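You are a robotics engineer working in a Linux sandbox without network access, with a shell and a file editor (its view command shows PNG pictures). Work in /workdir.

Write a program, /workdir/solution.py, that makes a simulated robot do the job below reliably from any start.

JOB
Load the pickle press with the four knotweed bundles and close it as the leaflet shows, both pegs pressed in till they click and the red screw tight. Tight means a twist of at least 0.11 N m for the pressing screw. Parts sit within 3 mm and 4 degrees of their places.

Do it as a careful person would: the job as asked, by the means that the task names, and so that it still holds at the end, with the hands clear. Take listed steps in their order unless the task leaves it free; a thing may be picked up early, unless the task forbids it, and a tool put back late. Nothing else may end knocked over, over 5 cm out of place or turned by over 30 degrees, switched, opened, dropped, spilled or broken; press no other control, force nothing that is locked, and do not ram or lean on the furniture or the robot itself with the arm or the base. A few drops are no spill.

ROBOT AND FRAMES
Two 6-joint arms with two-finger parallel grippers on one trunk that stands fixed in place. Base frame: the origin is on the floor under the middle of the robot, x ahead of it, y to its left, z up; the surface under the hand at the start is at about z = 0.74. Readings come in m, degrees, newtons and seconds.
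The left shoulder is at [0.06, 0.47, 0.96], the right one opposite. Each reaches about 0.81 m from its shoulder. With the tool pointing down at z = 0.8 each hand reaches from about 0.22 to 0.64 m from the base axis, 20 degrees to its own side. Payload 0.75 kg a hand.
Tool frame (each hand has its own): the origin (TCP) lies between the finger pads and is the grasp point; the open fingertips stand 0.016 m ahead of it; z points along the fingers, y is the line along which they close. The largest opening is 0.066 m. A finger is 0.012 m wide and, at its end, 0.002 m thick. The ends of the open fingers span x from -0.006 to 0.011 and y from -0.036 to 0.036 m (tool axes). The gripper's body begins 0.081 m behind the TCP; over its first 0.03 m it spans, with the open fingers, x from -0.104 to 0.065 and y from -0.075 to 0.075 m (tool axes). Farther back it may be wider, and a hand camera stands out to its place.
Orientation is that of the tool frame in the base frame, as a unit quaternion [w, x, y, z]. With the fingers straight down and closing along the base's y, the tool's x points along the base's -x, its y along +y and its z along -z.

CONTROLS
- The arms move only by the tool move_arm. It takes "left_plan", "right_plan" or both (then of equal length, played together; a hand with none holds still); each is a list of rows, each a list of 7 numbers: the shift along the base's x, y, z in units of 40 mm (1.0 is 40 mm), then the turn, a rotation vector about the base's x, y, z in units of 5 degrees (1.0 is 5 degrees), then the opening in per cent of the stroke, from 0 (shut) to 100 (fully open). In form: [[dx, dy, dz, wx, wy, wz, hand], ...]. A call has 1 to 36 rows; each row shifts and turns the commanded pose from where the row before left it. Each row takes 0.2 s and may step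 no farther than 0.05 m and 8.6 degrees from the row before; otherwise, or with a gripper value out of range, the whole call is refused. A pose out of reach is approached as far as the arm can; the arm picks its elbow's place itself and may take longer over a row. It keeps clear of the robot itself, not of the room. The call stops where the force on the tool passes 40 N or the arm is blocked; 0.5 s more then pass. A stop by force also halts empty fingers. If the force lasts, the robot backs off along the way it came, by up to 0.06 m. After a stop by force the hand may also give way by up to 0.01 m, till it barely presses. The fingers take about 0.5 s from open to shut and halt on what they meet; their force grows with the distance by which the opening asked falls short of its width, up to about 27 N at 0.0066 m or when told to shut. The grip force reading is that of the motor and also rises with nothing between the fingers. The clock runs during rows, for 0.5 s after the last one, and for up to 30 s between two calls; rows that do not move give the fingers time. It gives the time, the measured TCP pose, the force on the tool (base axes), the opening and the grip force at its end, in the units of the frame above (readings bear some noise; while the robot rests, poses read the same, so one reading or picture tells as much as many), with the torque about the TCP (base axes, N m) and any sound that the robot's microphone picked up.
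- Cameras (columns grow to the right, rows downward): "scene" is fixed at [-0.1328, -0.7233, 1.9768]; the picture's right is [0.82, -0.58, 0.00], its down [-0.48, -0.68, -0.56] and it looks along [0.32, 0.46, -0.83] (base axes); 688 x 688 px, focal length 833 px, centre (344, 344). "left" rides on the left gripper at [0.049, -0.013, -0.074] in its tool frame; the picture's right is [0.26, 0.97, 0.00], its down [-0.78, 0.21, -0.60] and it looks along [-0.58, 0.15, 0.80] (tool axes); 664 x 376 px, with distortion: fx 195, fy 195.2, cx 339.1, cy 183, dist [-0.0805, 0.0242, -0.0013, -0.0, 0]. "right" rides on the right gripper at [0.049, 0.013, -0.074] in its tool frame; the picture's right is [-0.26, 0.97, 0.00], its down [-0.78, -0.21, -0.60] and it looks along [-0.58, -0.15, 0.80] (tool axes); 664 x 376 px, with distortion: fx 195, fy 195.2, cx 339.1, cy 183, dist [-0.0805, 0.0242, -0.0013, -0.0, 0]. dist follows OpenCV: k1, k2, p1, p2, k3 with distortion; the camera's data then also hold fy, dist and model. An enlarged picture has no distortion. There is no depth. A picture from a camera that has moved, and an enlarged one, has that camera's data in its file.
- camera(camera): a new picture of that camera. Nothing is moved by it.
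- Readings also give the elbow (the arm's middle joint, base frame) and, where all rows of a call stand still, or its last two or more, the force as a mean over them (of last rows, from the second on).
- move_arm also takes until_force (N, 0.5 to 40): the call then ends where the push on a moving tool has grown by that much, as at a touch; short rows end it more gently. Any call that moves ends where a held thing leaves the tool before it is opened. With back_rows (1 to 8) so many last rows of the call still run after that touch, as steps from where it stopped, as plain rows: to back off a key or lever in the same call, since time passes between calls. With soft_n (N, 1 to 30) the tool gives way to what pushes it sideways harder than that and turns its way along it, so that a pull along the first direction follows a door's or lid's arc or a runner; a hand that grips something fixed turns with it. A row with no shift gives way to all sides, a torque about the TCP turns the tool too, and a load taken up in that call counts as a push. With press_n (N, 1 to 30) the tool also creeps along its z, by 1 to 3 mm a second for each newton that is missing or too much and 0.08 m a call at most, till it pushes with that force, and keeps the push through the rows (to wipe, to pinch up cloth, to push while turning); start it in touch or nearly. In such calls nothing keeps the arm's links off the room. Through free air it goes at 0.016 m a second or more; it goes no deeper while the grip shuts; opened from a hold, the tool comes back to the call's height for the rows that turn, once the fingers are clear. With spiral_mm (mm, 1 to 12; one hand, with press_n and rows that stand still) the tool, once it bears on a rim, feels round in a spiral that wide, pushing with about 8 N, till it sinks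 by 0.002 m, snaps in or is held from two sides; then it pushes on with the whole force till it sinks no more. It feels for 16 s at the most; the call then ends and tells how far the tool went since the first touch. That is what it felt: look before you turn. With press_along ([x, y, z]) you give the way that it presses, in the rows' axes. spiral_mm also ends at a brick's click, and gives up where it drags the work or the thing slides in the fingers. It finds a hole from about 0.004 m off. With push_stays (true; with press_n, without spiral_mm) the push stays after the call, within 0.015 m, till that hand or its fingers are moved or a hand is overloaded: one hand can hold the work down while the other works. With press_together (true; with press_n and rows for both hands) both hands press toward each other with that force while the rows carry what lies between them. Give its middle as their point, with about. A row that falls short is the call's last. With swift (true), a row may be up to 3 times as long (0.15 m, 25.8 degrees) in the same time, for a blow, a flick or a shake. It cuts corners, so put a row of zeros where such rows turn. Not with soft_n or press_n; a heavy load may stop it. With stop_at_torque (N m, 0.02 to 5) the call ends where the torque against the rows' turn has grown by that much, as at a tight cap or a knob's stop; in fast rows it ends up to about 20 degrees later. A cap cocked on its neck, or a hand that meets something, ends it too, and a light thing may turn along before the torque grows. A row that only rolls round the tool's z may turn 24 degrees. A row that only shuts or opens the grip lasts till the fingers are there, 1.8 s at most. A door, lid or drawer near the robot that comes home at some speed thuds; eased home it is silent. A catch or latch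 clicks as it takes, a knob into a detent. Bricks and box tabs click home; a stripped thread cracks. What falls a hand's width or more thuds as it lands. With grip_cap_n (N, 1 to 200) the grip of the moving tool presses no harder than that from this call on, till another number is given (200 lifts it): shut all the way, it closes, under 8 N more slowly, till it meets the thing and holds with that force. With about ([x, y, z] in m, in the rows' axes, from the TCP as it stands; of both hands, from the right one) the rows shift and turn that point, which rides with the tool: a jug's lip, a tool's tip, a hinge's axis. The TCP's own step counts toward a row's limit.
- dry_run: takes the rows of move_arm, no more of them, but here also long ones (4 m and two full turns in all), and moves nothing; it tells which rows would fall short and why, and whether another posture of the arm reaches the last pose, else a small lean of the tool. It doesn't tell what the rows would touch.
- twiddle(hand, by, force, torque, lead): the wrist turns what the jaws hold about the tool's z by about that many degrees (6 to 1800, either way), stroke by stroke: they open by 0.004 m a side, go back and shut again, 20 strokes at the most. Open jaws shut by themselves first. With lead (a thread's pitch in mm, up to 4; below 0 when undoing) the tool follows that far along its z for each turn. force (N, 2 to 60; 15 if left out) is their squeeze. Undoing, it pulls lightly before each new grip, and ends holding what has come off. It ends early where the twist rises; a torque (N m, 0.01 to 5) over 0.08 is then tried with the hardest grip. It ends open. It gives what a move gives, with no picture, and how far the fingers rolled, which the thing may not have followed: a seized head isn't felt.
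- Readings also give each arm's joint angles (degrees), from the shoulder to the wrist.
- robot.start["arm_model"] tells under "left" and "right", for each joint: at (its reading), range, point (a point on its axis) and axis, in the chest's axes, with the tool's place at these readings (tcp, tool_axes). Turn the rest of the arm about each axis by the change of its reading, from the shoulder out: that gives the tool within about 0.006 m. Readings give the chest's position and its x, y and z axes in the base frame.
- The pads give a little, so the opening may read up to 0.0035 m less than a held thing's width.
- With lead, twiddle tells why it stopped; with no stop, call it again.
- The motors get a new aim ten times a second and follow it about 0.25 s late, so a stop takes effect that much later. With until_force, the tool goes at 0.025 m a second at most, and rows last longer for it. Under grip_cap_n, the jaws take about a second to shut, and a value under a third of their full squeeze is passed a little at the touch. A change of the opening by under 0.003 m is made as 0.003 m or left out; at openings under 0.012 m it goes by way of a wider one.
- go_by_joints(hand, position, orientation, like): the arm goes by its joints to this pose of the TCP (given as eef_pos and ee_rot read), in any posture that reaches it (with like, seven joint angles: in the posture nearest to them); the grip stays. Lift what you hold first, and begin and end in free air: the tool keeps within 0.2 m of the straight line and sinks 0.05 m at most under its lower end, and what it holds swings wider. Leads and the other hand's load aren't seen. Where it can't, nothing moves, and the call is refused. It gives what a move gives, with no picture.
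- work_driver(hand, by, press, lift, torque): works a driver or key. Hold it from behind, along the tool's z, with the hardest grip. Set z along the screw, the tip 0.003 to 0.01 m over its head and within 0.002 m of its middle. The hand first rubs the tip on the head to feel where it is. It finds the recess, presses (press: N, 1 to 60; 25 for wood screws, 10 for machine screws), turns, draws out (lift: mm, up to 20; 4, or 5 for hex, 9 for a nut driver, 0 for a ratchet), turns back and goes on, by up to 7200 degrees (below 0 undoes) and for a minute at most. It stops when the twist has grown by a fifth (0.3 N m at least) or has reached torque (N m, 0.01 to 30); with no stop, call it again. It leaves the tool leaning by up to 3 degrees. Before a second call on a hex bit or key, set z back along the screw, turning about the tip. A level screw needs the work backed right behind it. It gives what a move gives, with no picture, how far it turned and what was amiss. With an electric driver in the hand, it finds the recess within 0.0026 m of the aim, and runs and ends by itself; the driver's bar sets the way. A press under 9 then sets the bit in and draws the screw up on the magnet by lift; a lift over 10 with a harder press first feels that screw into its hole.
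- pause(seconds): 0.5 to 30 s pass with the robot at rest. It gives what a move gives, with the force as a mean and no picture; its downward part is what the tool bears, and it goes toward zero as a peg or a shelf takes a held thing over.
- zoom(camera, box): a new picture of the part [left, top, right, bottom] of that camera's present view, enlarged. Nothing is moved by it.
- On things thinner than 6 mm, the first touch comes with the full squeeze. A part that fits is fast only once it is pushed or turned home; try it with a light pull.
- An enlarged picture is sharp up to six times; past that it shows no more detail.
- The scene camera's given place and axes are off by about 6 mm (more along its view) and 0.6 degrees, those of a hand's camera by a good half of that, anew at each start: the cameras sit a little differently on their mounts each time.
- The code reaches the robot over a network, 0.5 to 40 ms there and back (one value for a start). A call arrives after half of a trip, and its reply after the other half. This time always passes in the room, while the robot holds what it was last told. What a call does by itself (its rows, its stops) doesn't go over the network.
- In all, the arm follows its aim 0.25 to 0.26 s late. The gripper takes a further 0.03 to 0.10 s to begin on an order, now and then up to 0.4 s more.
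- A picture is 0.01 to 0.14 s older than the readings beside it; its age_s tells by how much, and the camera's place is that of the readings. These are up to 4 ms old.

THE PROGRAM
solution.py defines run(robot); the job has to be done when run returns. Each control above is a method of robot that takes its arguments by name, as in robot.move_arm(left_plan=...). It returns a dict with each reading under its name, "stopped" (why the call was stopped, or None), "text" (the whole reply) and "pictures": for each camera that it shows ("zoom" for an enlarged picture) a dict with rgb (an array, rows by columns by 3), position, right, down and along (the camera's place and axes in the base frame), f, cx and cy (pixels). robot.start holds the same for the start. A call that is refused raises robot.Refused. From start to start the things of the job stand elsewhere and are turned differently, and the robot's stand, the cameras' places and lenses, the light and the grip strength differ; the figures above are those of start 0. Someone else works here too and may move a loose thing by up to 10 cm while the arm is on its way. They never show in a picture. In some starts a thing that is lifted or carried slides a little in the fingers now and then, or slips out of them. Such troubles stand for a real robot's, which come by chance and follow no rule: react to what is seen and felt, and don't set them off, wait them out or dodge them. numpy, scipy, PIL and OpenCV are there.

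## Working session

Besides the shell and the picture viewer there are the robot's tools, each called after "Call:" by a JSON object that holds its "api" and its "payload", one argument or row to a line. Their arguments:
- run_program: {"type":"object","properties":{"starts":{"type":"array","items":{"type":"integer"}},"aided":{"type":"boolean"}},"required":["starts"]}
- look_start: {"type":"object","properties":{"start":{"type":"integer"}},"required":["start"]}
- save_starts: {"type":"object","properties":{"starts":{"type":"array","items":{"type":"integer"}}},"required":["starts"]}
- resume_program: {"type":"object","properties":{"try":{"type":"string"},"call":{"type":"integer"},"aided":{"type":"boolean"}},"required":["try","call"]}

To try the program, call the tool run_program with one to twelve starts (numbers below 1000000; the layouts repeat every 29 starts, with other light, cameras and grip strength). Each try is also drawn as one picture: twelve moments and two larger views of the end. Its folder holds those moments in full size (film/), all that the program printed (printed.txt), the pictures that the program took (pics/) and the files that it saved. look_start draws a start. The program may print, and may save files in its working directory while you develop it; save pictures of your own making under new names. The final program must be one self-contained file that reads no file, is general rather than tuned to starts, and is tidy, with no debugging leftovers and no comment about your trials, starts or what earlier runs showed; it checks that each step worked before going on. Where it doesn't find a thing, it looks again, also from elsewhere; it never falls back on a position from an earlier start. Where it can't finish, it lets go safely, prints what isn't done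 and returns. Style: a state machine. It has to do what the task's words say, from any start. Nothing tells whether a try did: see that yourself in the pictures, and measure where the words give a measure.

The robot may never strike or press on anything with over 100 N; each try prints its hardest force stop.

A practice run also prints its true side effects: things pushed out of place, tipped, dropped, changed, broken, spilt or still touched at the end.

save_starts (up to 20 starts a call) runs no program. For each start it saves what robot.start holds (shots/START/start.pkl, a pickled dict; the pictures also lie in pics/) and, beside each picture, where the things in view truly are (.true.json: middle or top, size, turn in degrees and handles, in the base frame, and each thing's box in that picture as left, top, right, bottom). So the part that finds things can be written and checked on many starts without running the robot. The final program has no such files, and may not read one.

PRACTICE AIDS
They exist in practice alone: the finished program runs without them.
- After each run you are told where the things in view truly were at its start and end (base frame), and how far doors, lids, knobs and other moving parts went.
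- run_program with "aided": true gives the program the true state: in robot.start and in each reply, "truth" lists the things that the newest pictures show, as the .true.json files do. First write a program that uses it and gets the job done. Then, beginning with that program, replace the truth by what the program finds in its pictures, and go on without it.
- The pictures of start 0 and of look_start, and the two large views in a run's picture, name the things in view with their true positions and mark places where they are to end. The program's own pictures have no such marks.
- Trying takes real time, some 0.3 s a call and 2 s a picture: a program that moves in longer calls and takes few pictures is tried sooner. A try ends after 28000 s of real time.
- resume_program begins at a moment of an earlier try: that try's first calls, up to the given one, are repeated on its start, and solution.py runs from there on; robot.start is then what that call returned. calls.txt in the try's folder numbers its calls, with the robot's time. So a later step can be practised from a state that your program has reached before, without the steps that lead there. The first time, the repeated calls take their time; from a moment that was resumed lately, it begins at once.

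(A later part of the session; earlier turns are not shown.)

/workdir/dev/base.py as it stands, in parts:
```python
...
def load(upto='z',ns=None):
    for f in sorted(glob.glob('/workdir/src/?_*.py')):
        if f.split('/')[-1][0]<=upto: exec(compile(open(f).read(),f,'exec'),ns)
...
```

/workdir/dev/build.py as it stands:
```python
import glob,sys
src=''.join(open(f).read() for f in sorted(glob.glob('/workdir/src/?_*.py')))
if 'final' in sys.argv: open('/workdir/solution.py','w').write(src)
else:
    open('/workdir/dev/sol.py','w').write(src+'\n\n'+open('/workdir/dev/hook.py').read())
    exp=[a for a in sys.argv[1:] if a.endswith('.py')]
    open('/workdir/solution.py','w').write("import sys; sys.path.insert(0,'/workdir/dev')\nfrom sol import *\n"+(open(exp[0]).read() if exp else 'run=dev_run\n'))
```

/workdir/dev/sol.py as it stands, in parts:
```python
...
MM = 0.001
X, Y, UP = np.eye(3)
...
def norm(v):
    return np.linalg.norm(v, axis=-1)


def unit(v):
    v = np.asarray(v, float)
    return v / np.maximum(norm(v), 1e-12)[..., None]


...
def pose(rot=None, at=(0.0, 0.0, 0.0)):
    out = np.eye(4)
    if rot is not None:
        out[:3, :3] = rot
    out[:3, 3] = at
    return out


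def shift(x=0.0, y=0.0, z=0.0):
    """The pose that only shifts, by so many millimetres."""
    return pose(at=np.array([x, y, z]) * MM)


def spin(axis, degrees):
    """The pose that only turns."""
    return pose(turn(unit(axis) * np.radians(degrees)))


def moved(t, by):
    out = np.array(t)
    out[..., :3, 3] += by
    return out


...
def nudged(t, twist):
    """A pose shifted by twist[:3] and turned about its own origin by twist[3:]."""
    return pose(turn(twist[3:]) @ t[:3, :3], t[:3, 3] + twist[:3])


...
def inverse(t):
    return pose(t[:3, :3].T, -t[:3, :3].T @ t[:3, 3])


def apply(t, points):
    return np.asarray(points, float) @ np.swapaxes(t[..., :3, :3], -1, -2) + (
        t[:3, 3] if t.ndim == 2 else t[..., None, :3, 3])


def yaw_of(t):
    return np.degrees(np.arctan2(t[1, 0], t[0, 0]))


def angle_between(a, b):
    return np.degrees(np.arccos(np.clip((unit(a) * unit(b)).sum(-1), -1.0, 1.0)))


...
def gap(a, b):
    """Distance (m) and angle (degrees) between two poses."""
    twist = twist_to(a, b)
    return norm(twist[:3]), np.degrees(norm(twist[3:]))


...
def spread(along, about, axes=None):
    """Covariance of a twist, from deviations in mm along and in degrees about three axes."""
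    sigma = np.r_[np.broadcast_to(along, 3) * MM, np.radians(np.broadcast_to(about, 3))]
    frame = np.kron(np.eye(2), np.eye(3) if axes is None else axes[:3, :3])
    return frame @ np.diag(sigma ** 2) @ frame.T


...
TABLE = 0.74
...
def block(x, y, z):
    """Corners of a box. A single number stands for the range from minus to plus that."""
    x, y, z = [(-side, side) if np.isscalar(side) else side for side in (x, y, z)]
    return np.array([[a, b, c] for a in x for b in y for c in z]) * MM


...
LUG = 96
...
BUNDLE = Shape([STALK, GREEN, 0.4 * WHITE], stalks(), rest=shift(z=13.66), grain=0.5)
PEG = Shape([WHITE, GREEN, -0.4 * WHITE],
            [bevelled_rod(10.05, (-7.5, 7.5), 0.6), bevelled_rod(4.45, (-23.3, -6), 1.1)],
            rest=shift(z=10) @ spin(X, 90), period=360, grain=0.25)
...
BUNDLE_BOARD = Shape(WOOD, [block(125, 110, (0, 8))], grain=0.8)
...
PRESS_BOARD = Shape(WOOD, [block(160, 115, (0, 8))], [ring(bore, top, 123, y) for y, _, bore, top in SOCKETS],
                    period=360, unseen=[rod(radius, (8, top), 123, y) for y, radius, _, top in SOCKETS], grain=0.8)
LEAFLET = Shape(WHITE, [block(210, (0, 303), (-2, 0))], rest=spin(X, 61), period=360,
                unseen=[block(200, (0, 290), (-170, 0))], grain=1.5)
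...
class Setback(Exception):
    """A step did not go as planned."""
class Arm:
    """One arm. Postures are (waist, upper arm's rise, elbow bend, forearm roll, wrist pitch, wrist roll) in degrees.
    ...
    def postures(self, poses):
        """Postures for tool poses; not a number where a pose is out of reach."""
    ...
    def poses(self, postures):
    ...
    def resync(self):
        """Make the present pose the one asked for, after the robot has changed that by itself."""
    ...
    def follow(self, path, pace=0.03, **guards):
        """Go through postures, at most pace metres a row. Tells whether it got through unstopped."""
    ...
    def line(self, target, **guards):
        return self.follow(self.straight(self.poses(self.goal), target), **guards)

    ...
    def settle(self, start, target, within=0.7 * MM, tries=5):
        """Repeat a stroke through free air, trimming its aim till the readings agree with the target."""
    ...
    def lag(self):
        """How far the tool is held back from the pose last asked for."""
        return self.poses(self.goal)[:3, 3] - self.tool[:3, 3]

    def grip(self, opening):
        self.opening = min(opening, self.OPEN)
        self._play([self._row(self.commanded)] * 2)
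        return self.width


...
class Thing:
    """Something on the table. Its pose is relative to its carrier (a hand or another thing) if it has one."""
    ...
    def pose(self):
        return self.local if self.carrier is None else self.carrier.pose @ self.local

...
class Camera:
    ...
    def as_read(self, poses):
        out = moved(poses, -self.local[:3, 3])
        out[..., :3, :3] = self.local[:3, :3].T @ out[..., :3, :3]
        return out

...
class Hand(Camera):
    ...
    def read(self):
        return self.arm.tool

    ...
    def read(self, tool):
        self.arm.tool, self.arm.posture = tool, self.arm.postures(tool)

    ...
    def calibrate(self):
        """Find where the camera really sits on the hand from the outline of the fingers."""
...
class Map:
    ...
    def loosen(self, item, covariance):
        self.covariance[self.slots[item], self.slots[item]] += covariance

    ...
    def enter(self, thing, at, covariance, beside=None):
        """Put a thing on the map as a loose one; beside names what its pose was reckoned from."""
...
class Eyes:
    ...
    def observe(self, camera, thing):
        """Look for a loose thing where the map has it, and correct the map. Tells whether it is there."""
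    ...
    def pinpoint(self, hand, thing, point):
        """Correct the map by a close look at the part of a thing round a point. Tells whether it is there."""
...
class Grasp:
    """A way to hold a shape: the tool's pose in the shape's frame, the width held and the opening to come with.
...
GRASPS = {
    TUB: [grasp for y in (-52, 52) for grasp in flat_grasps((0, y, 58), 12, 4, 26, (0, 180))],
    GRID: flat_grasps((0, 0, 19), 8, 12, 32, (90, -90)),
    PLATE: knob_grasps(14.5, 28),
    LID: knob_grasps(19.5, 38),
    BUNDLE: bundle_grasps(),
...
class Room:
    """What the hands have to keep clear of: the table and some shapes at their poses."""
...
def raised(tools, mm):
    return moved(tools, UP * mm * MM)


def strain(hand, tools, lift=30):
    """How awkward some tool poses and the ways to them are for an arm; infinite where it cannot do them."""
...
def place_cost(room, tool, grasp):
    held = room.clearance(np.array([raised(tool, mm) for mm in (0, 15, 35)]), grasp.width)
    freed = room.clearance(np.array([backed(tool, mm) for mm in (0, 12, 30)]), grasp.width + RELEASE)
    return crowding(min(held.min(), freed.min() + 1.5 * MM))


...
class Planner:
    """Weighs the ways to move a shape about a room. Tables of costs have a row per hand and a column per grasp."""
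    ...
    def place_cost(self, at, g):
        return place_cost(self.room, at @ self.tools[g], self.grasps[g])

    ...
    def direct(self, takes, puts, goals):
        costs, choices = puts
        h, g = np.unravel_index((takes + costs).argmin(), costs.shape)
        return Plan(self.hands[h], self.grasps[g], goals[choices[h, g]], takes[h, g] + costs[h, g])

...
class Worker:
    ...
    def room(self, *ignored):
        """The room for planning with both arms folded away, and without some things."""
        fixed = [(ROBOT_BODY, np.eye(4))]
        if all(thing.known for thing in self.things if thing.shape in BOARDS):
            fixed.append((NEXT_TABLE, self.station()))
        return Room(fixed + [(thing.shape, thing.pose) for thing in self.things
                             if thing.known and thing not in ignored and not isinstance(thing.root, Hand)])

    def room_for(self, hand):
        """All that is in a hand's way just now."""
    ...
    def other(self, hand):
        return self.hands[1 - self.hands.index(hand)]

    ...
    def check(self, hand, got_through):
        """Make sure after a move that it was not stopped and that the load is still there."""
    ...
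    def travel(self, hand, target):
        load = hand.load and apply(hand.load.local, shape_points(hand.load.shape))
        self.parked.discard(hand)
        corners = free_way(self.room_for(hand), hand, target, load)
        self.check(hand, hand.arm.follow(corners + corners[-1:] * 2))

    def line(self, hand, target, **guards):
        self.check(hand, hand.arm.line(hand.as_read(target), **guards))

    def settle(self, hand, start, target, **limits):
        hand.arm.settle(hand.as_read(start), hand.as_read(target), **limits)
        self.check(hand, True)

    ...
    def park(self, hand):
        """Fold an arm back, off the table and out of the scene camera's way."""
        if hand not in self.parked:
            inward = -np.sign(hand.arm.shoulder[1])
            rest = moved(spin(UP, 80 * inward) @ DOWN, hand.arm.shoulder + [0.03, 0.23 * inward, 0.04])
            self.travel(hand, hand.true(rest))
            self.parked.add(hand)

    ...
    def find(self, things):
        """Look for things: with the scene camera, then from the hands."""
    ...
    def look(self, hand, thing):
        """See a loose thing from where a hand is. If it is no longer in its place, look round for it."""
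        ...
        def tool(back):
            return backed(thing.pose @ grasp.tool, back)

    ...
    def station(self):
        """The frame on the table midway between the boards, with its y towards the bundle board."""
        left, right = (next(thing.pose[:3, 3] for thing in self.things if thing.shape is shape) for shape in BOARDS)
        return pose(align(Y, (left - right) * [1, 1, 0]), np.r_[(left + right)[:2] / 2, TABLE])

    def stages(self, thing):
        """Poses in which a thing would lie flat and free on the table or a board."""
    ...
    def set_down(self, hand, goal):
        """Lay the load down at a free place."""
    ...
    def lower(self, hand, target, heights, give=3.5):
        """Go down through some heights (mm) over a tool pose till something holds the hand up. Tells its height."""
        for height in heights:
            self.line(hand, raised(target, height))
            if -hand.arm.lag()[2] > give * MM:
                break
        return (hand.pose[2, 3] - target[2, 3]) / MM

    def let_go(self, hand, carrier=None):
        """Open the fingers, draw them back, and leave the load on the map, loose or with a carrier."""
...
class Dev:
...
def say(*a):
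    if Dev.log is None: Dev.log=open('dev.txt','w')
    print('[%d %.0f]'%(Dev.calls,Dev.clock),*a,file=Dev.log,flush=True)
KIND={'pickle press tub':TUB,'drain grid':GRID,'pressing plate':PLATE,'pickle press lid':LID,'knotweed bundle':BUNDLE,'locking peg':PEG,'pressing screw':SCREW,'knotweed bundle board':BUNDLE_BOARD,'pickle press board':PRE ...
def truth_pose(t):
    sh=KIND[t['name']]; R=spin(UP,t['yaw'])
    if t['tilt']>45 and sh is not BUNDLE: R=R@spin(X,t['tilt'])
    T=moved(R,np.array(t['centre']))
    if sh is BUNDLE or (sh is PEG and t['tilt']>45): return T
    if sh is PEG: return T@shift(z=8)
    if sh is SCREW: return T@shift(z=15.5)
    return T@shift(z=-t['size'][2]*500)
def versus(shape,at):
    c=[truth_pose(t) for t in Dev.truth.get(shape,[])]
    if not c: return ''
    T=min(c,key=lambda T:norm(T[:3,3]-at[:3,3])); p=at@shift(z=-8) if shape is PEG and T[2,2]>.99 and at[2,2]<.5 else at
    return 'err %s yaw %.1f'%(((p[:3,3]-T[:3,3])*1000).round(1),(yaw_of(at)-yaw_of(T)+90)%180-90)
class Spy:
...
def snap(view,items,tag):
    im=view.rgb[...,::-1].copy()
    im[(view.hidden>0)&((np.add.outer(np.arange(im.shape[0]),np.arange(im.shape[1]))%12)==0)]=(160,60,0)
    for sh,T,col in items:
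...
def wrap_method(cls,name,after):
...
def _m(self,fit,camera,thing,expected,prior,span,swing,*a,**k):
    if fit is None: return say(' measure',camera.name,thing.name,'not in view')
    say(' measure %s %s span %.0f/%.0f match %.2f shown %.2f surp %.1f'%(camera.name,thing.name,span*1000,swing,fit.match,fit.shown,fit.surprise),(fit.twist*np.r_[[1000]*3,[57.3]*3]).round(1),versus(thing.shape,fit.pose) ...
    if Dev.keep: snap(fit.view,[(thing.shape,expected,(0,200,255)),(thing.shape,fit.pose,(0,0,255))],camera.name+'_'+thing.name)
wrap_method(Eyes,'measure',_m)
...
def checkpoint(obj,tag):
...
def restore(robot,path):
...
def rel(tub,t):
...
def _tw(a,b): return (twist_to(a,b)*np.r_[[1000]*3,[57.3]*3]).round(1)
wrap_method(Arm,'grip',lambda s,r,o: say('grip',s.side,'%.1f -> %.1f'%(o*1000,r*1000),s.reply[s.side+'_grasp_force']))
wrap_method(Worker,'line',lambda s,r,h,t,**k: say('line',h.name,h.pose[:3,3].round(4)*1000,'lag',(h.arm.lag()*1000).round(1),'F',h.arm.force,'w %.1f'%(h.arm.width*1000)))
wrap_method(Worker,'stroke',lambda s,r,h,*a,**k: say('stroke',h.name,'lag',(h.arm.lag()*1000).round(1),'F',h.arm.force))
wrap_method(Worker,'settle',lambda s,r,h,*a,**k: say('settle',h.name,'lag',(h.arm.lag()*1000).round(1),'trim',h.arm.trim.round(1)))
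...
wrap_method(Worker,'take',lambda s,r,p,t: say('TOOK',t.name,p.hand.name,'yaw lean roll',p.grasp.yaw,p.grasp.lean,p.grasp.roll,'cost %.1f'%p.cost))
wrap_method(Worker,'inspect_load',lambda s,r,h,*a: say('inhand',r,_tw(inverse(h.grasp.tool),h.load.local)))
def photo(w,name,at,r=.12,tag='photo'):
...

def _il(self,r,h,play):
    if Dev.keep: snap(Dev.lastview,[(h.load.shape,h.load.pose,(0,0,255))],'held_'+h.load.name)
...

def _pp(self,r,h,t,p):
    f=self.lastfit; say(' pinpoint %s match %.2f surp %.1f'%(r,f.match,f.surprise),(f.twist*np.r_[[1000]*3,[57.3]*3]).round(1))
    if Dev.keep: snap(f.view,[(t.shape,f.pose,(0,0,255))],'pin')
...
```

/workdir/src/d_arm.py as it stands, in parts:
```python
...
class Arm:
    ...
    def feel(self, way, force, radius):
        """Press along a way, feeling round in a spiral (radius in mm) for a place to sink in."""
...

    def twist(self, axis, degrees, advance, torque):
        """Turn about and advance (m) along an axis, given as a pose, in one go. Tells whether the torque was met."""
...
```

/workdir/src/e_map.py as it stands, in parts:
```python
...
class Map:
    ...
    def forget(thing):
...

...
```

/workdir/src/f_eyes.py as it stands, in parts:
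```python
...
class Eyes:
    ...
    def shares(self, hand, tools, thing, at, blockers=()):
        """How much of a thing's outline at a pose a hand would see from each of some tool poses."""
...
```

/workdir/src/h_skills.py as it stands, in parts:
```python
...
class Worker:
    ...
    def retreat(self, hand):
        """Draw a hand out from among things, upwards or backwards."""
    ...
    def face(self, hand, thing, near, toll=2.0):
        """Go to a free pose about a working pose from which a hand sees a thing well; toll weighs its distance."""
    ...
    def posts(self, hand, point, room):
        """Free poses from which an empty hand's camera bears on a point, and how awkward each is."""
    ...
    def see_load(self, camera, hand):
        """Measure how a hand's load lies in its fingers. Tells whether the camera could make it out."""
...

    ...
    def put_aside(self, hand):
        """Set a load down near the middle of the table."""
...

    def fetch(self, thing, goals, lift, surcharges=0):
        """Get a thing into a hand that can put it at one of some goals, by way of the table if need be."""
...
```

```bash
cd /workdir; cat > src/i_job.py <<'EOF'


# ---------------------------------------------------------------- the job

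class Seat:
    """A place in the tub's frame (mm), with the poses in which a part may be brought there.

    entry: how far over the seat the part first meets the press; drops: heights from which it may be let fall
    """

    def __init__(self, x, z, entry, yaws=(0, 180), drops=(0,)):
        self.at, self.entry = shift(x, 0, z), entry
        self.poses = np.array([shift(x, 0, z + drop) @ spin(UP, yaw) for drop in drops for yaw in yaws])
        self.surcharges = 0.12 * np.repeat(drops, len(yaws))


ALL_ROUND = range(0, 360, 15)
GRID_SEAT = Seat(0, 4, 62)
BUNDLE_SEATS = [Seat(x, 21.7, 58, drops=(3, 6, 9, 14)) for x in (60.5, -60.5, 23, -23)]
PLATE_SEAT = Seat(0, 35.4, 31)
RIM_SEAT = Seat(0, 60.5, 5.5)
PEG_SEATS = [Seat(x, 78, 15.8, ALL_ROUND) for x in (LUG, -LUG)]
SCREW_SEAT = Seat(0, 108.5, 17.6, ALL_ROUND)
WING_GRASPS = [Grasp((0, 0, 0.6), 7, 56, 66, yaw) for yaw in (90, -90)]
FINGERTIP_GRASPS = [Grasp((0, 0, 7.5), 0, 0, 0, yaw, lean) for yaw in range(0, 360, 30) for lean in (-24, -12, 0, 12, 24)]
THREAD_PITCH = 4 * MM
TIGHT = 0.17


class State(Enum):
    SURVEY = "find the parts"
    TUB = "stand the tub within easy reach"
    GRID = "put the grid into the tub"
    BUNDLES = "lay the four bundles on the grid"
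    PLATE = "put the plate on the bundles"
    LID = "put the lid on"
    PEGS = "press both pegs in till they click"
    SCREW = "put the screw into the lid"
    TIGHTEN = "tighten the screw"
    CLEAR = "take the hands away"
    DONE = "nothing"


class PressJob(Worker):
    """Each state's handler does one piece of work and returns the next state, or raises a Setback.

    A part counts as fitted once it has the tub as its carrier.
    """

    PATIENCE = 16

    def __init__(self, robot):
        self.tub, self.lid = Thing("tub", TUB), Thing("lid", LID)
        self.grid, self.plate, self.screw = Thing("grid", GRID), Thing("plate", PLATE), Thing("screw", SCREW)
        self.bundles = [Thing("bundle", BUNDLE) for _ in BUNDLE_SEATS]
        self.pegs = [Thing("peg", PEG) for _ in PEG_SEATS]
        super().__init__(robot, [
            Thing("leaflet", LEAFLET), Thing("bundle board", BUNDLE_BOARD), Thing("press board", PRESS_BOARD),
            self.tub, self.lid, self.grid, self.plate, self.screw, *self.bundles, *self.pegs])
        self.calibrated, self.clicked = set(), set()
        self.handlers = {
            State.SURVEY: self.survey, State.TUB: self.place_tub, State.GRID: self.fit_grid,
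            State.BUNDLES: self.fit_bundle, State.PLATE: self.fit_plate, State.LID: self.fit_lid,
            State.PEGS: self.fit_peg, State.SCREW: self.fit_screw, State.TIGHTEN: self.tighten,
            State.CLEAR: self.clear}

    def run(self):
        state, setbacks = State.SURVEY, 0
        while state is not State.DONE and setbacks < self.PATIENCE:
            try:
                if setbacks:
                    self.recover()
                if state not in (State.SURVEY, State.CLEAR):
                    self.find()
                state, setbacks = self.handlers[state](), 0
            except (Setback, self.robot.Refused, np.linalg.LinAlgError) as trouble:
                print(f"Trying to {state.value}: {trouble}")
                setbacks += 1
        if state is State.DONE:
            print("The press is loaded and closed, both pegs have clicked and the screw is tight.")
        else:
            self.give_up(state)

    def recover(self):
        """Get clear after a setback, in which the tub may have been nudged."""
        self.fumbles += 1
        if self.tub.known and self.tub.carrier is None:
            self.map.loosen(self.tub, spread((4, 4, 0), (0, 0, 2.5)))
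        for hand in self.hands:
            if hand not in self.parked:
                with suppress(Setback):
                    self.retreat(hand)

    def give_up(self, state):
        for hand in self.hands:
            for _ in range(3):
                with suppress(Setback, self.robot.Refused):
                    if hand.load:
                        self.put_aside(hand)
                    self.park(hand)
        states = list(State)
        print("Not done: " + "; ".join(left.value for left in states[states.index(state):-2]))

    # -- steps common to all parts

    def loose(self, things):
        """Those things that are not fitted yet; if one of them is in a hand or in the tub, just that one."""
        things = [thing for thing in things if thing.carrier is not self.tub]
        return [thing for thing in things if thing.carrier
                or (abs(self.in_tub(thing)[:2, 3]) < [0.11, 0.054]).all()][:1] or things

    def in_tub(self, thing):
        return inverse(self.tub.pose) @ thing.pose

    def vacant(self, seats, things):
        return [seat for seat in seats
                if not any(thing.carrier is self.tub and gap(thing.local, seat.at)[0] < 12 * MM for thing in things)]

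    def easiest(self, things, seat):
        """The thing that is most easily brought to a seat."""
        def cost(thing):
            planner = Planner(self.room(thing), self.hands, GRASPS[thing.shape])
            takes = planner.takes(thing)
            return min(planner.direct(takes, puts).cost, 12 + takes.min())

        if len(things) == 1:
            return things[0]
        puts = Planner(self.room(), self.hands, GRASPS[things[0].shape]).puts(
            self.tub.pose @ seat.poses, seat.entry + 25, seat.surcharges)
        return min(things, key=cost)

    def over(self, hand, goal, height):
        """The tool pose that holds the load some mm over a pose in the tub's frame."""
        return raised(self.tub.pose @ goal @ inverse(hand.load.local), height)

    def post_watcher(self, hand, tool):
        """Bring the other hand to where it sees the tub, and the load with the tool at a pose. Returns that hand."""
        watcher, at = self.other(hand), tool @ hand.load.local
        obstacles = hand.obstacles(tool)
        tools, costs = self.posts(watcher, at[:3, 3], Room(self.room_for(watcher).obstacles + obstacles))
        if len(tools) == 0:
            self.park(watcher)
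            return None
        rays = unit(at[:3, 3] - (tools @ watcher.mount)[:, :3, 3])
        merits = (self.eyes.shares(watcher, tools, hand.load, at, obstacles[:-1])
                  + 0.4 * self.eyes.shares(watcher, tools, self.tub, self.tub.pose)
                  + np.minimum(norm(np.cross(rays, unit(at[:3, 3] - (tool @ hand.mount)[:3, 3]))), 0.85)
                  + 0.4 * np.minimum(abs(rays @ tool[:3, 1]), 0.5))
        self.travel(watcher, tools[(merits - costs).argmax()])
        self.look(watcher, self.tub)
        return watcher

    def sight(self, hand, watcher, hole=None):
        """Measure the load against the tub, or against a hole in it, with both hands' cameras."""
        cameras = [camera for camera in (watcher, hand) if camera]
        if hole is not None:
            there = [self.eyes.pinpoint(camera, self.tub, apply(self.tub.pose, hole)) for camera in cameras]
        else:
            there = [hand.load is self.lid or self.eyes.observe(camera, self.tub) for camera in cameras]
        if not any(there):
            raise Setback("the tub is not to be seen")
        if not any([self.see_load(camera, hand) for camera in cameras]):
            raise Setback(f"the {hand.load.name} is not to be made out in the fingers")

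    def hover(self, hand, watcher, goal, height, tolerance, hole=None):
        """Hold the load lined up (within a tolerance, mm) some mm over a pose in the tub's frame."""
        thing = hand.load
        marks = thing.shape.bounds if hole is None else np.array([thing.shape.points[:, 2].min() * UP, 0 * UP])
        for attempt in range(7):
            level = height + (0 if attempt else 9)
            self.settle(hand, self.over(hand, goal, level + 14), self.over(hand, goal, level), tries=min(2 + attempt, 4))
            self.sight(hand, watcher, hole)
            distance, angle = gap(inverse(hand.grasp.tool), thing.local)
            if distance > 5 * MM or angle > 7:
                self.fumbles -= 1
                raise Setback(f"the {thing.name} has slid in the fingers")
            misses = (apply(self.in_tub(thing), marks) - apply(goal, marks)) / MM - height * UP
            if attempt and (misses * [1, 1, 0.3] / (0.85 + 0.15 * attempt)).__abs__().max() < tolerance:
                return
        raise Setback(f"the {thing.name} could not be lined up")

    def bring(self, thing, seat, margin, tolerance, hole=None):
        """Fetch a thing and hold it a margin (mm) short of entering at its seat.

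        Returns the hand, the watching hand if there is one, and the pose aimed at in the tub's frame.
        """
        plan = self.fetch(thing, self.tub.pose @ seat.poses, seat.entry + 25, seat.surcharges)
        hand, goal = plan.hand, seat.poses[plan.choice]
        height = seat.entry + margin - (goal[2, 3] - seat.at[2, 3]) / MM
        watcher = self.post_watcher(hand, self.over(hand, goal, height))
        if thing is not self.lid or not watcher:
            self.face(hand, self.tub, self.over(hand, goal, height + 20))
            self.look(hand, self.tub)
        self.travel(hand, self.over(hand, goal, height + 25))
        self.hover(hand, watcher, goal, height, tolerance, hole)
        return hand, watcher, goal

    def enter_tub(self, hand, watcher, goal, heights):
        """Lower the load into the tub, and see that it has gone in level."""
        thing = hand.load
        if self.lower(hand, self.over(hand, goal, 0), heights) > heights[-1] + 4:
            raise Setback(f"the {thing.name} caught on the tub")
        self.see_load(hand, hand)
        if angle_between(self.in_tub(thing)[:3, 2], UP) > 5:
            raise Setback(f"the {thing.name} is askew")

    def review(self, thing, cameras, seat, within, doubt):
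        """Look at a part that was let go at its seat, and count it as fitted if it is within (mm, degrees) of it."""
        local = self.in_tub(thing)
        flat = moved(spin(UP, yaw_of(local)), np.r_[local[:2, 3], seat.at[2, 3]])
        self.map.enter(thing, self.tub.pose @ flat, doubt, beside=self.tub, carrier=self.tub)
        seen = False
        for camera in filter(None, cameras):
            self.map.loosen(self.tub, spread((0.7, 0.7, 0), (0, 0, 0.4)))
            seen |= self.eyes.observe(camera, self.tub) and self.eyes.observe(camera, thing)
        distance, angle = min((gap(thing.local, seat.at @ spin(UP, yaw)) for yaw in (0, 180)), key=lambda off: off[1])
        if not seen or distance > within[0] * MM or angle > within[1]:
            self.map.enter(thing, thing.pose, spread(1, 1), beside=thing)
            raise Setback(f"the {thing.name} does not sit in its place")

    def fit_flat(self, thing, seat):
        """Put the grid or the plate into the tub, down to where it rests."""
        hand, watcher, goal = self.bring(thing, seat, 7, 1.1)
        self.enter_tub(hand, watcher, goal, (seat.entry, seat.entry - 6, seat.entry - 14))
        heights = [height for height in (34, 20, 10, 4, 0, -3, -6) if height < seat.entry - 14]
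        if abs(self.lower(hand, self.over(hand, goal, 0), heights)) > 4:
            raise Setback(f"the {thing.name} did not come to rest at its height")
        self.let_go(hand, spread(0, 0))
        self.face(hand, thing, hand.pose)
        self.review(thing, [hand], seat, (4.5, 4), spread((1.5, 1.5, 0.7), (0.7, 0.7, 1)))

    # -- states

    def survey(self):
        for hand in self.hands:
            if hand not in self.calibrated:
                if not hand.calibrate() and self.fumbles < 4:
                    self.line(hand, moved(hand.pose, 0.025 * X))
                    raise Setback(f"the {hand.name} camera could not make out its fingers")
                self.calibrated.add(hand)
        self.find()
        return State.TUB

    def efforts(self, sites):
        """How awkward the rest of the job would be with the tub at each of some sites."""
        home = pose(at=TABLE * UP)
        steps = [(self.grid, GRID_SEAT), *zip(self.bundles, BUNDLE_SEATS), (self.plate, PLATE_SEAT),
                 (self.lid, RIM_SEAT), *zip(self.pegs, PEG_SEATS), (self.screw, SCREW_SEAT)]
        wings = np.array([SCREW_SEAT.at @ spin(UP, yaw) @ WING_GRASPS[0].tool for yaw in (0, 120, 240)])
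        total = np.minimum(2 * np.min([strain(hand, sites[:, None] @ wings, 50) for hand in self.hands], (0, 2)), 60)
        for thing, seat in steps:
            planner = Planner(Room([(TUB, home)]), self.hands, GRASPS[thing.shape])
            takes = np.minimum(Planner(self.room(thing), self.hands, planner.grasps).takes(thing), 8)
            goals = seat.poses[-2:] if len(seat.poses) < 12 else seat.poses[::2]
            fits = np.array([planner.misfits[g] + planner.place_cost(home @ goals[0], g) if np.isfinite(misfit)
                             else np.inf for g, misfit in enumerate(planner.misfits)])
            usable = np.isfinite(fits)
            tools = sites[:, None, None] @ goals[:, None] @ planner.tools[usable]
            costs = [strain(hand, tools, seat.entry + 25) + (fits + take)[usable] for hand, take in zip(self.hands, takes)]
            total += np.minimum(np.min(costs, (0, 2, 3)), 30)
        return total

    def place_tub(self):
        tub = self.tub
        sites = self.stages(tub, range(-110, 81, 27), range(-90, 91, 30), 20)
        sites = sites[:len(sites) // 2]
        efforts = self.efforts(np.vstack([tub.pose[None], sites]))
        extra = efforts - efforts.min()
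        if tub.carrier is None and extra[0] < 5 + 3 * self.calibrated.__len__() * 0:
            return State.GRID
        sites = np.vstack([sites, sites @ spin(UP, 180)])
        plan = self.fetch(tub, sites, 32, np.tile(extra[1:], 2))
        self.set_down(plan.hand, sites[plan.choice])
        self.face(plan.hand, tub, plan.hand.pose)
        self.look(plan.hand, tub)
        return State.GRID

    def fit_grid(self):
        self.fit_flat(self.grid, GRID_SEAT)
        return State.BUNDLES

    def fit_bundle(self):
        seats, bundles = self.vacant(BUNDLE_SEATS, self.bundles), self.loose(self.bundles)
        if not seats:
            return State.PLATE
        seat = seats[0]
        if bundles[0].carrier is None and len(bundles) == 1:
            x = self.in_tub(bundles[0])[0, 3]
            seat = min(seats, key=lambda seat: abs(seat.at[0, 3] - x)) if abs(x) < 0.08 else seat
        bundle = self.easiest(bundles, seat)
        hand, watcher, goal = self.bring(bundle, seat, 7, 1.2)
        self.enter_tub(hand, watcher, goal, (40, 24, 12, 5))
        self.settle(hand, self.over(hand, goal, 10), self.over(hand, goal, 0.5), within=0.8 * MM, tries=4)
        self.let_go(hand, spread(0, 0))
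        self.face(hand, bundle, hand.pose)
        self.review(bundle, [hand, watcher], seat, (2.8, 3.8), spread((1.5, 1.5, 0.5), (0.7, 0.7, 1.5)))
        return State.BUNDLES

    def fit_plate(self):
        self.fit_flat(self.plate, PLATE_SEAT)
        return State.LID

    def lid_is_down(self):
        """Whether all of the lid's lip has sunk into the tub."""
        corners = apply(self.in_tub(self.lid), block(79, 49, (0, 0)))
        return corners[:, 2].max() < RIM_SEAT.at[2, 3] + 2.7 * MM

    def fit_lid(self):
        tub, lid = self.tub, self.lid
        hand, watcher, goal = self.bring(lid, RIM_SEAT, 10, 1.3)
        self.line(hand, self.over(hand, goal, 5))
        for _ in range(3):
            hand.arm.feel(-hand.local[2, :3], 8, 4)
            self.check(hand)
            self.map.loosen(lid, spread(0.5, 1))
            self.sight(hand, watcher)
            if self.lid_is_down():
                break
        else:
            self.map.loosen(tub, spread((7, 7, 0), (0, 0, 3)))
            self.line(hand, raised(hand.pose, 30))
            self.travel(hand, moved(hand.pose, 0.13 * unit((hand.arm.shoulder - hand.pose[:3, 3]) * [1, 1, 0])))
            raise Setback("the lid did not sink into the tub")
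        self.let_go(hand, spread(1, 0.7))
        seen = [self.eyes.observe(camera, lid) for camera in (watcher, hand) if camera]
        if not (any(seen) and self.lid_is_down()):
            raise Setback("the lid does not sit in its place")
        level = moved(spin(UP, yaw_of(lid.pose @ inverse(goal))), np.r_[lid.pose[:2, 3], tub.pose[2, 3]])
        self.map.enter(tub, level, spread((1, 1, 1.5), 0.7), beside=lid)
        tub.shape = LIDDED_TUB
        self.things.remove(lid)
        return State.PEGS

    def plug(self, thing, seat):
        """Bring a peg or the screw to its hole and put its tip in. Returns what bring does."""
        hole = seat.at[:3, 3] + (seat.entry * MM + thing.shape.points[:, 2].min()) * UP
        hand, watcher, goal = self.bring(thing, seat, 5, 0.7, hole)
        for _ in range(3):
            heights = seat.entry - np.array([0, 3, 6, 9])
            if self.lower(hand, self.over(hand, goal, 0), heights) < seat.entry - 3.5:
                return hand, watcher, goal
            self.hover(hand, watcher, goal, seat.entry + 5, 0.7, hole)
        raise Setback(f"the {thing.name} did not find its hole")

    def push_till_click(self, hand, target, start):
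        """Push down from a height (mm) over a tool pose, harder and harder. Tells whether a click was heard."""
        hand.arm.heard = ""
        for height in np.arange(start, -20, -3.0):
            self.line(hand, raised(target, height))
            if "snap" in hand.arm.heard or "click" in hand.arm.heard or hand.arm.lag()[2] < -17 * MM:
                break
        hand.arm.resync()
        return "snap" in hand.arm.heard or "click" in hand.arm.heard

    def stand_in_hole(self, thing, seat, hand, watcher):
        """Let go of a peg or the screw in its hole, and see that it stands there."""
        self.let_go(hand, spread(0, 0))
        local = self.in_tub(thing)
        upright = moved(spin(UP, yaw_of(local)), np.r_[seat.at[:2, 3], local[2, 3]])
        self.map.enter(thing, self.tub.pose @ upright, spread((0.7, 0.7, 2.5), 2.5), beside=self.tub, carrier=self.tub)
        self.map.loosen(self.tub, spread((3, 3, 0), (0, 0, 2)))
        seen = [self.eyes.observe(camera, self.tub) and self.eyes.observe(camera, thing)
                for camera in (watcher, hand) if camera]
        return any(seen) and gap(thing.local, seat.at)[0] < 12 * MM

    def press_peg(self, peg):
        """Press a peg that stands in its hole home with the fingertips."""
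        planner = Planner(self.room(peg), self.hands, FINGERTIP_GRASPS)
        costs = planner.takes(peg)
        if np.isinf(costs.min()):
            raise Setback("no hand can press on the peg")
        h, g = np.unravel_index(costs.argmin(), costs.shape)
        hand, tips = self.hands[h], planner.tools[g]
        self.park(self.other(hand))
        self.face(hand, self.tub, raised(peg.pose @ tips, 50))
        self.look(hand, self.tub)
        hand.arm.grip(2 * MM)
        self.travel(hand, raised(peg.pose @ tips, 26))
        self.look(hand, self.tub)
        self.settle(hand, raised(peg.pose @ tips, 24), raised(peg.pose @ tips, 10))
        clicked = self.push_till_click(hand, peg.pose @ tips, 0)
        depth = (peg.pose @ tips)[2, 3] - hand.pose[2, 3]
        self.line(hand, raised(hand.pose, 45))
        peg.local = moved(peg.local, -depth * UP)
        self.map.loosen(peg, spread((0.5, 0.5, 2), 1))
        self.map.loosen(self.tub, spread((3, 3, 0), (0, 0, 2)))
        self.look(hand, self.tub)
        if not clicked and not (self.eyes.observe(hand, peg) and peg.local[2, 3] < PEG_SEATS[0].at[2, 3] + 2 * MM):
            raise Setback("the peg did not click")
        self.clicked.add(peg)

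    def fit_peg(self):
        standing = [peg for peg in self.pegs if peg.carrier is self.tub and peg not in self.clicked]
        seats = self.vacant(PEG_SEATS, self.pegs)
        if standing:
            self.press_peg(standing[0])
        elif seats:
            peg = self.easiest(self.loose(self.pegs), seats[0])
            hand, watcher, goal = self.plug(peg, seats[0])
            if self.push_till_click(hand, self.over(hand, goal, 0), seats[0].entry - 12):
                self.clicked.add(peg)
            if not self.stand_in_hole(peg, seats[0], hand, watcher) and peg not in self.clicked:
                self.map.forget(peg)
                raise Setback("the peg does not stand in its hole")
        return State.PEGS if standing or seats else State.SCREW

    def fit_screw(self):
        hand, watcher, goal = self.plug(self.screw, SCREW_SEAT)
        if self.lower(hand, self.over(hand, goal, 0), (5, 2, -1, -4, -7), give=4) > 5:
            raise Setback("the screw stuck in its hole")
        hand.arm.resync()
        if not self.stand_in_hole(self.screw, SCREW_SEAT, hand, watcher):
            self.map.forget(self.screw)
            raise Setback("the screw does not stand in its hole")
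        return State.TIGHTEN

    def screw_axis(self):
        return self.tub.pose @ moved(spin(UP, yaw_of(self.screw.local)), self.screw.local[2, 3] * UP)

    def tighten(self):
        """Turn the screw by its wings, half a turn at a time, till it holds against the twist."""
        tub, screw = self.tub, self.screw
        options = [(strain(hand, self.screw_axis() @ grasp.tool, 50), hand, grasp.tool) for hand in self.hands
                   for grasp in WING_GRASPS
                   if -166 < hand.arm.postures(hand.as_read(self.screw_axis() @ grasp.tool))[5] < 16]
        if not options:
            raise Setback("no hand reaches the screw from above")
        _, hand, wings = min(options, key=lambda option: option[0])
        arm = hand.arm
        self.park(self.other(hand))
        self.retreat(hand)
        arm.grip(Arm.OPEN)
        self.face(hand, tub, raised(self.screw_axis() @ wings, 50))
        self.look(hand, tub)
        self.travel(hand, raised(self.screw_axis() @ wings, 42))
        self.look(hand, tub)
        self.map.loosen(screw, spread((0.3, 0.3, 1), (0.5, 0.5, 3)))
        if not self.eyes.observe(hand, screw):
            raise Setback("the screw is not to be made out")
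        self.settle(hand, raised(self.screw_axis() @ wings, 36), raised(self.screw_axis() @ wings, 21))
        push = 2 * MM
        for _ in range(14):
            self.line(hand, self.screw_axis() @ wings)
            if abs(arm.grip(0) - 55.5 * MM) > 3 * MM:
                arm.grip(Arm.OPEN)
                raise Setback("the fingers did not close on the screw's wings")
            start, before = arm.posture[5], tub.pose
            held = inverse(hand.pose) @ screw.pose
            degrees = min(180, 140 - start)
            tight = arm.twist(arm.commanded @ shift(x=2.6), degrees, THREAD_PITCH * degrees / 360 + push, TIGHT)
            at = hand.pose @ held
            arm.grip(Arm.OPEN)
            self.map.loosen(tub, spread((2, 2, 0), (0, 0, 5)))
            self.look(hand, tub)
            along = (yaw_of(before) - yaw_of(tub.pose) + 180) % 360 - 180
            sunk = THREAD_PITCH * (arm.posture[5] - start - along) / 360
            screw.local = moved(spin(UP, yaw_of(inverse(tub.pose) @ at)), (screw.local[2, 3] - sunk) * UP)
            self.map.loosen(screw, spread((0.3, 0.3, 1), (0.5, 0.5, 2)))
            self.eyes.observe(hand, screw)
            if tight and screw.local[2, 3] < SCREW_SEAT.at[2, 3] - 7 * MM:
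                self.line(hand, raised(hand.pose, 45))
                return State.CLEAR
            push = min(push + 4 * MM * (along > 5), 10 * MM)
            wings = wings if arm.posture[5] < 16 else spin(UP, 180) @ wings
            self.check(hand, arm.follow([arm.postures(hand.as_read(raised(self.screw_axis() @ wings, 3)))]))
        raise Setback("the screw does not get tight")

    def clear(self):
        for hand in self.hands:
            self.park(hand)
        return State.DONE


def run(robot):
    PressJob(robot).run()
EOF
python3 - <<'EOF'
import re
f='/workdir/src/i_job.py'; s=open(f).read()
s=s.replace("extra[0] < 5 + 3 * self.calibrated.__len__() * 0","extra[0] < 6").replace("(misses * [1, 1, 0.3] / (0.85 + 0.15 * attempt)).__abs__().max() < tolerance","abs(misses * [1, 1, 0.3]).max() < tolerance * (0.85 + 0.15 * attempt)")
open(f,'w').write(s)
f='/workdir/dev/hook.py'; s=open(f).read()
i=s.index("wrap_method(Worker,'stroke'"); j=s.index("\n",i); s=s[:i]+s[j+1:]
s=s.replace("wrap_method(Worker,'inspect_load',lambda s,r,h,*a: say('inhand',r,_tw(inverse(h.grasp.tool),h.load.local)))","wrap_method(Worker,'see_load',lambda s,r,c,h: say('inhand',c.name,r,_tw(inverse(h.grasp.tool),h.load.local)))")
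i=s.index("def _il("); j=s.index("def _pp("); s=s[:i]+s[j:]
s=s.replace("lambda s,r,h,t,**k: say('line'","lambda s,r,h,t: say('line'")
s+='''
def _obs(self,r,cam,t):
    if Dev.keep and Dev.lastfit is not None: snap(Dev.lastfit.view,[(t.shape,Dev.lastexp,(0,200,255)),(t.shape,t.pose,(0,0,255))],cam.name+'_'+t.name+('' if r else '_BAD'))
wrap_method(Eyes,'observe',_obs)
wrap_method(Eyes,'_displaced',lambda s,r,v,t: say('  displaced?',_tw(t.pose,r[0])))
def true_rel(job,t):
    """truth of the nearest such thing in the true tub's frame"""
    if not Dev.truth.get(TUB) or not Dev.truth.get(t.shape): return ''
    tub=truth_pose(Dev.truth[TUB][0]); tub=tub if tub[:3,0]@job.tub.pose[:3,0]>0 else tub@spin(UP,180)
    me=job.in_tub(t); c=min(Dev.truth[t.shape],key=lambda x:norm((inverse(tub)@truth_pose(x))[:3,3]-me[:3,3])); T=inverse(tub)@truth_pose(c)
    return 'TRUE %s yaw %.0f tilt %s'%((T[:3,3]*1000).round(1),(yaw_of(T)+90)%180-90,c['tilt'])
wrap_method(PressJob,'sight',lambda s,r,h,*a: say('SIGHT',h.load.name,rel(s.tub,h.load),true_rel(s,h.load)))
wrap_method(PressJob,'post_watcher',lambda s,r,h,t: say('WATCHER',r and r.name))
wrap_method(PressJob,'efforts',lambda s,r,sites: say('EFFORTS',r[0].round(1),r.min().round(1),sites[r.argmin()][:2,3].round(3),yaw_of(sites[r.argmin()]).round(),'now',sites[0][:2,3].round(3),yaw_of(sites[0]).round(),len(r)))
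wrap_method(PressJob,'stand_in_hole',lambda s,r,t,*a: say('STANDS',r,t.name,rel(s.tub,t),true_rel(s,t)))
wrap_method(PressJob,'push_till_click',lambda s,r,*a: say('CLICK',r))
wrap_method(Arm,'twist',lambda s,r,*a: say('TWIST',r,s.posture.round(),'M',s.moment,'F',s.force))
wrap_method(Arm,'feel',lambda s,r,*a: say('FEEL',s.trouble))
wrap_method(Worker,'lower',lambda s,r,*a,**k: say('lowered %.1f'%r))
wrap_method(Planner,'direct',lambda s,r,*a: say('direct %.1f'%r.cost))
wrap_method(Planner,'relay',lambda s,r,*a: say('relay %.1f'%r.cost))
_review=PressJob.review
def _rv(s,t,*a):
    try: _review(s,t,*a)
    finally: say('REVIEW',t.name,rel(s.tub,t),true_rel(s,t))
PressJob.review=_rv
import builtins,traceback
def print(*a): say('PRINT',*a); builtins.print('[%d]'%Dev.calls,*a) if Dev.loud or a[0].startswith(('Not done','The press')) else None
Dev.loud=False; Dev.lastfit=None
def _logged(job,state,f):
    def g():
        say('STATE',state.name,'t %.0f'%(time.time()-Dev.t0))
        hs=job.handlers; job.handlers=None; checkpoint((job,state),state.name); job.handlers=hs
        if state is Dev.until: raise SystemExit
        return f()
    return g
Dev.until=None
def dev_run(robot,until=None,ck=None):
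    robot=Spy(robot); Dev.until=until; first=State.SURVEY
    job=PressJob(robot) if ck is None else None
    if ck: job,first=restore(robot,ck); job.handlers={k:getattr(job,v) for k,v in _HANDLERS.items()}
    job.handlers={k:_logged(job,k,f) for k,f in job.handlers.items()}
    if ck: job.handlers[State.SURVEY]=lambda: first
    try: job.run()
    except SystemExit: pass
    except Exception: say('CRASH',traceback.format_exc()); builtins.print(traceback.format_exc()[-600:])
    say('END t %.0f'%(time.time()-Dev.t0))
_HANDLERS=dict(zip(State,'survey place_tub fit_grid fit_bundle fit_plate fit_lid fit_peg fit_screw tighten clear'.split()))
'''
s=s.replace("""    if fit is None: return say(' measure',camera.name,thing.name,'not in view')""","""    Dev.lastfit,Dev.lastexp=fit,expected
    if fit is None: return say(' measure',camera.name,thing.name,'not in view')""")
s=s.replace("""    if Dev.keep: snap(fit.view,[(thing.shape,expected""","""    if Dev.keep and not thing.known: snap(fit.view,[(thing.shape,expected""")
s=s.replace("def versus(shape,at):\n","def versus(shape,at):\n    shape=TUB if shape is LIDDED_TUB else shape\n")
open(f,'w').write(s)
EOF
python3 dev/build.py; python3 -c "import solution"; python3 -m pyflakes dev/sol.py 2>/dev/null | head; df -h /workdir | tail -1; du -sh runs; free -g | head -2
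```

```text
/dev/vda        252G  2.7G   79G   4% /
1.1G	runs
               total        used        free      shared  buff/cache   available
Mem:               3           0           3           0           0           3
```

Call:
{"api": "run_program", "payload": {
  "starts": [4,1],
  "aided": true
}}

```text
start 4: the program crashed; ended at 0 s after 0 calls; force stops 0; side effects: none; picture: runs/042_start4/film.png
truly, at the start (base frame, m): pickle press tub middle [0.409, 0.067, 0.773], turned -143.0 degrees; drain grid middle [0.391, 0.267, 0.761], turned 0.0 degrees; knotweed bundle middle [0.306, 0.415, 0.762], turned 11.0 degrees; knotweed bundle middle [0.364, 0.394, 0.762], turned -2.0 degrees; knotweed bundle middle [0.418, 0.39, 0.762], turned 1.0 degrees; knotweed bundle middle [0.507, 0.439, 0.761], turned 131.0 degrees; pressing plate middle [0.368, -0.116, 0.758], turned 2.0 degrees; pickle press lid middle [0.387, -0.248, 0.761], turned 3.0 degrees; locking peg middle [0.348, -0.361, 0.758], turned -87.0 degrees; locking peg middle [0.539, -0.077, 0.75], turned -104.0 degrees; pressing screw middle [0.337, -0.459, 0.753], turned 33.0 degrees; pickle press board middle [0.386, -0.232, 0.754], turned -87.0 degrees; knotweed bundle board middle [0.391, 0.329, 0.744], turned -90.0 degrees; pickle press leaflet middle [0.679, 0.041, 0.873], turned -89.0 degrees
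truly, at the end (base frame, m): pickle press tub middle [0.409, 0.067, 0.773], turned -143.0 degrees; drain grid middle [0.391, 0.267, 0.761], turned 0.0 degrees; knotweed bundle middle [0.306, 0.415, 0.762], turned 11.0 degrees; knotweed bundle middle [0.364, 0.394, 0.762], turned -2.0 degrees; knotweed bundle middle [0.418, 0.39, 0.762], turned 1.0 degrees; knotweed bundle middle [0.507, 0.439, 0.761], turned 131.0 degrees; pressing plate middle [0.368, -0.116, 0.758], turned 2.0 degrees; pickle press lid middle [0.387, -0.248, 0.761], turned 3.0 degrees; locking peg middle [0.348, -0.361, 0.758], turned -87.0 degrees; locking peg middle [0.539, -0.077, 0.75], turned -104.0 degrees; pressing screw middle [0.337, -0.459, 0.753], turned 33.0 degrees; pickle press board middle [0.386, -0.232, 0.754], turned -87.0 degrees; knotweed bundle board middle [0.391, 0.329, 0.744], turned -90.0 degrees; pickle press leaflet middle [0.679, 0.041, 0.873], turned -89.0 degrees
Traceback (most recent call last):
  File "/workdir/dev/sol.py", line 2307, in dev_run
    try: job.run()
         ~~~~~~~^^
  File "/workdir/dev/sol.py", line 1765, in run
    state, setbacks = self.handlers[state](), 0
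                      ~~~~~~~~~~~~~~~~~~~~^^
  File "/workdir/dev/sol.py", line 2295, in g
    say('STATE',state.name,'t %.0f'%(time.time()-Dev.t0))
    ~~~^^^^^^^^^^^^^^^^^^^^^^^^^^^^^^^^^^^^^^^^^^^^^^^^^^
  File "/workdir/dev/sol.py", line 2175, in say
    print('[%d %.0f]'%(Dev.calls,Dev.clock),*a,file=Dev.log,flush=True)
    ~~~~~^^^^^^^^^^^^^^^^^^^^^^^^^^^^^^^^^^^^^^^^^^^^^^^^^^^^^^^^^^^^^^
TypeError: print() got an unexpected keyword argument 'file'

During handling of the above exception, another exception occurred:

Traceback (most recent call last):
  File "/workdir/dev/sol.py", line 2309, in dev_run
    except Exception: say('CRASH',traceback.format_exc()); builtins.print(traceback.format_exc()[-600:])
                      ~~~^^^^^^^^^^^^^^^^^^^^^^^^^^^^^^^^
  File "/workdir/dev/sol.py", line 2175, in say
    print('[%d %.0f]'%(Dev.calls,Dev.clock),*a,file=Dev.log,flush=True)
    ~~~~~^^^^^^^^^^^^^^^^^^^^^^^^^^^^^^^^^^^^^^^^^^^^^^^^^^^^^^^^^^^^^^
TypeError: print() got an unexpected keyword argument 'file'

start 1: the program crashed; ended at 0 s after 0 calls; force stops 0; side effects: none; picture: runs/042_start1/film.png
truly, at the start (base frame, m): pickle press tub middle [0.404, -0.026, 0.773], turned -180.0 degrees; drain grid middle [0.378, 0.15, 0.76], turned 117.0 degrees; knotweed bundle middle [0.518, 0.332, 0.759], turned -79.0 degrees; knotweed bundle middle [0.363, 0.35, 0.762], turned 0.0 degrees; knotweed bundle middle [0.417, 0.347, 0.762], turned 3.0 degrees; knotweed bundle middle [0.547, 0.179, 0.754], turned -165.0 degrees; pressing plate middle [0.41, -0.189, 0.758], turned 0.0 degrees; pickle press lid middle [0.41, -0.309, 0.761], turned 0.0 degrees; locking peg middle [0.622, -0.484, 0.75], turned 127.0 degrees; locking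 peg middle [0.477, -0.515, 0.75], turned 159.0 degrees; pressing screw middle [0.449, -0.441, 0.761], turned -88.0 degrees; knotweed bundle board middle [0.392, 0.286, 0.744], turned -88.0 degrees; pickle press leaflet middle [0.682, 0.005, 0.873], turned -84.0 degrees; pickle press board middle [0.41, -0.293, 0.754], turned -90.0 degrees
truly, at the end (base frame, m): pickle press tub middle [0.404, -0.026, 0.773], turned -180.0 degrees; drain grid middle [0.378, 0.15, 0.76], turned 117.0 degrees; knotweed bundle middle [0.518, 0.332, 0.759], turned -79.0 degrees; knotweed bundle middle [0.363, 0.35, 0.762], turned 0.0 degrees; knotweed bundle middle [0.417, 0.347, 0.762], turned 3.0 degrees; knotweed bundle middle [0.547, 0.179, 0.754], turned -165.0 degrees; pressing plate middle [0.41, -0.189, 0.758], turned 0.0 degrees; pickle press lid middle [0.41, -0.309, 0.761], turned 0.0 degrees; locking peg middle [0.622, -0.484, 0.75], turned 127.0 degrees; locking peg middle [0.477, -0.515, 0.75], turned 159.0 degrees; pressing screw middle [0.449, -0.441, 0.761], turned -88.0 degrees; knotweed bundle board middle [0.392, 0.286, 0.744], turned -88.0 degrees; pickle press leaflet middle [0.682, 0.005, 0.873], turned -84.0 degrees; pickle press board middle [0.41, -0.293, 0.754], turned -90.0 degrees
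Traceback (most recent call last):
  File "/workdir/dev/sol.py", line 2307, in dev_run
    try: job.run()
         ~~~~~~~^^
  File "/workdir/dev/sol.py", line 1765, in run
    state, setbacks = self.handlers[state](), 0
                      ~~~~~~~~~~~~~~~~~~~~^^
  File "/workdir/dev/sol.py", line 2295, in g
    say('STATE',state.name,'t %.0f'%(time.time()-Dev.t0))
    ~~~^^^^^^^^^^^^^^^^^^^^^^^^^^^^^^^^^^^^^^^^^^^^^^^^^^
  File "/workdir/dev/sol.py", line 2175, in say
    print('[%d %.0f]'%(Dev.calls,Dev.clock),*a,file=Dev.log,flush=True)
    ~~~~~^^^^^^^^^^^^^^^^^^^^^^^^^^^^^^^^^^^^^^^^^^^^^^^^^^^^^^^^^^^^^^
TypeError: print() got an unexpected keyword argument 'file'

During handling of the above exception, another exception occurred:

Traceback (most recent call last):
  File "/workdir/dev/sol.py", line 2309, in dev_run
    except Exception: say('CRASH',traceback.format_exc()); builtins.print(traceback.format_exc()[-600:])
                      ~~~^^^^^^^^^^^^^^^^^^^^^^^^^^^^^^^^
  File "/workdir/dev/sol.py", line 2175, in say
    print('[%d %.0f]'%(Dev.calls,Dev.clock),*a,file=Dev.log,flush=True)
    ~~~~~^^^^^^^^^^^^^^^^^^^^^^^^^^^^^^^^^^^^^^^^^^^^^^^^^^^^^^^^^^^^^^
TypeError: print() got an unexpected keyword argument 'file'
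```

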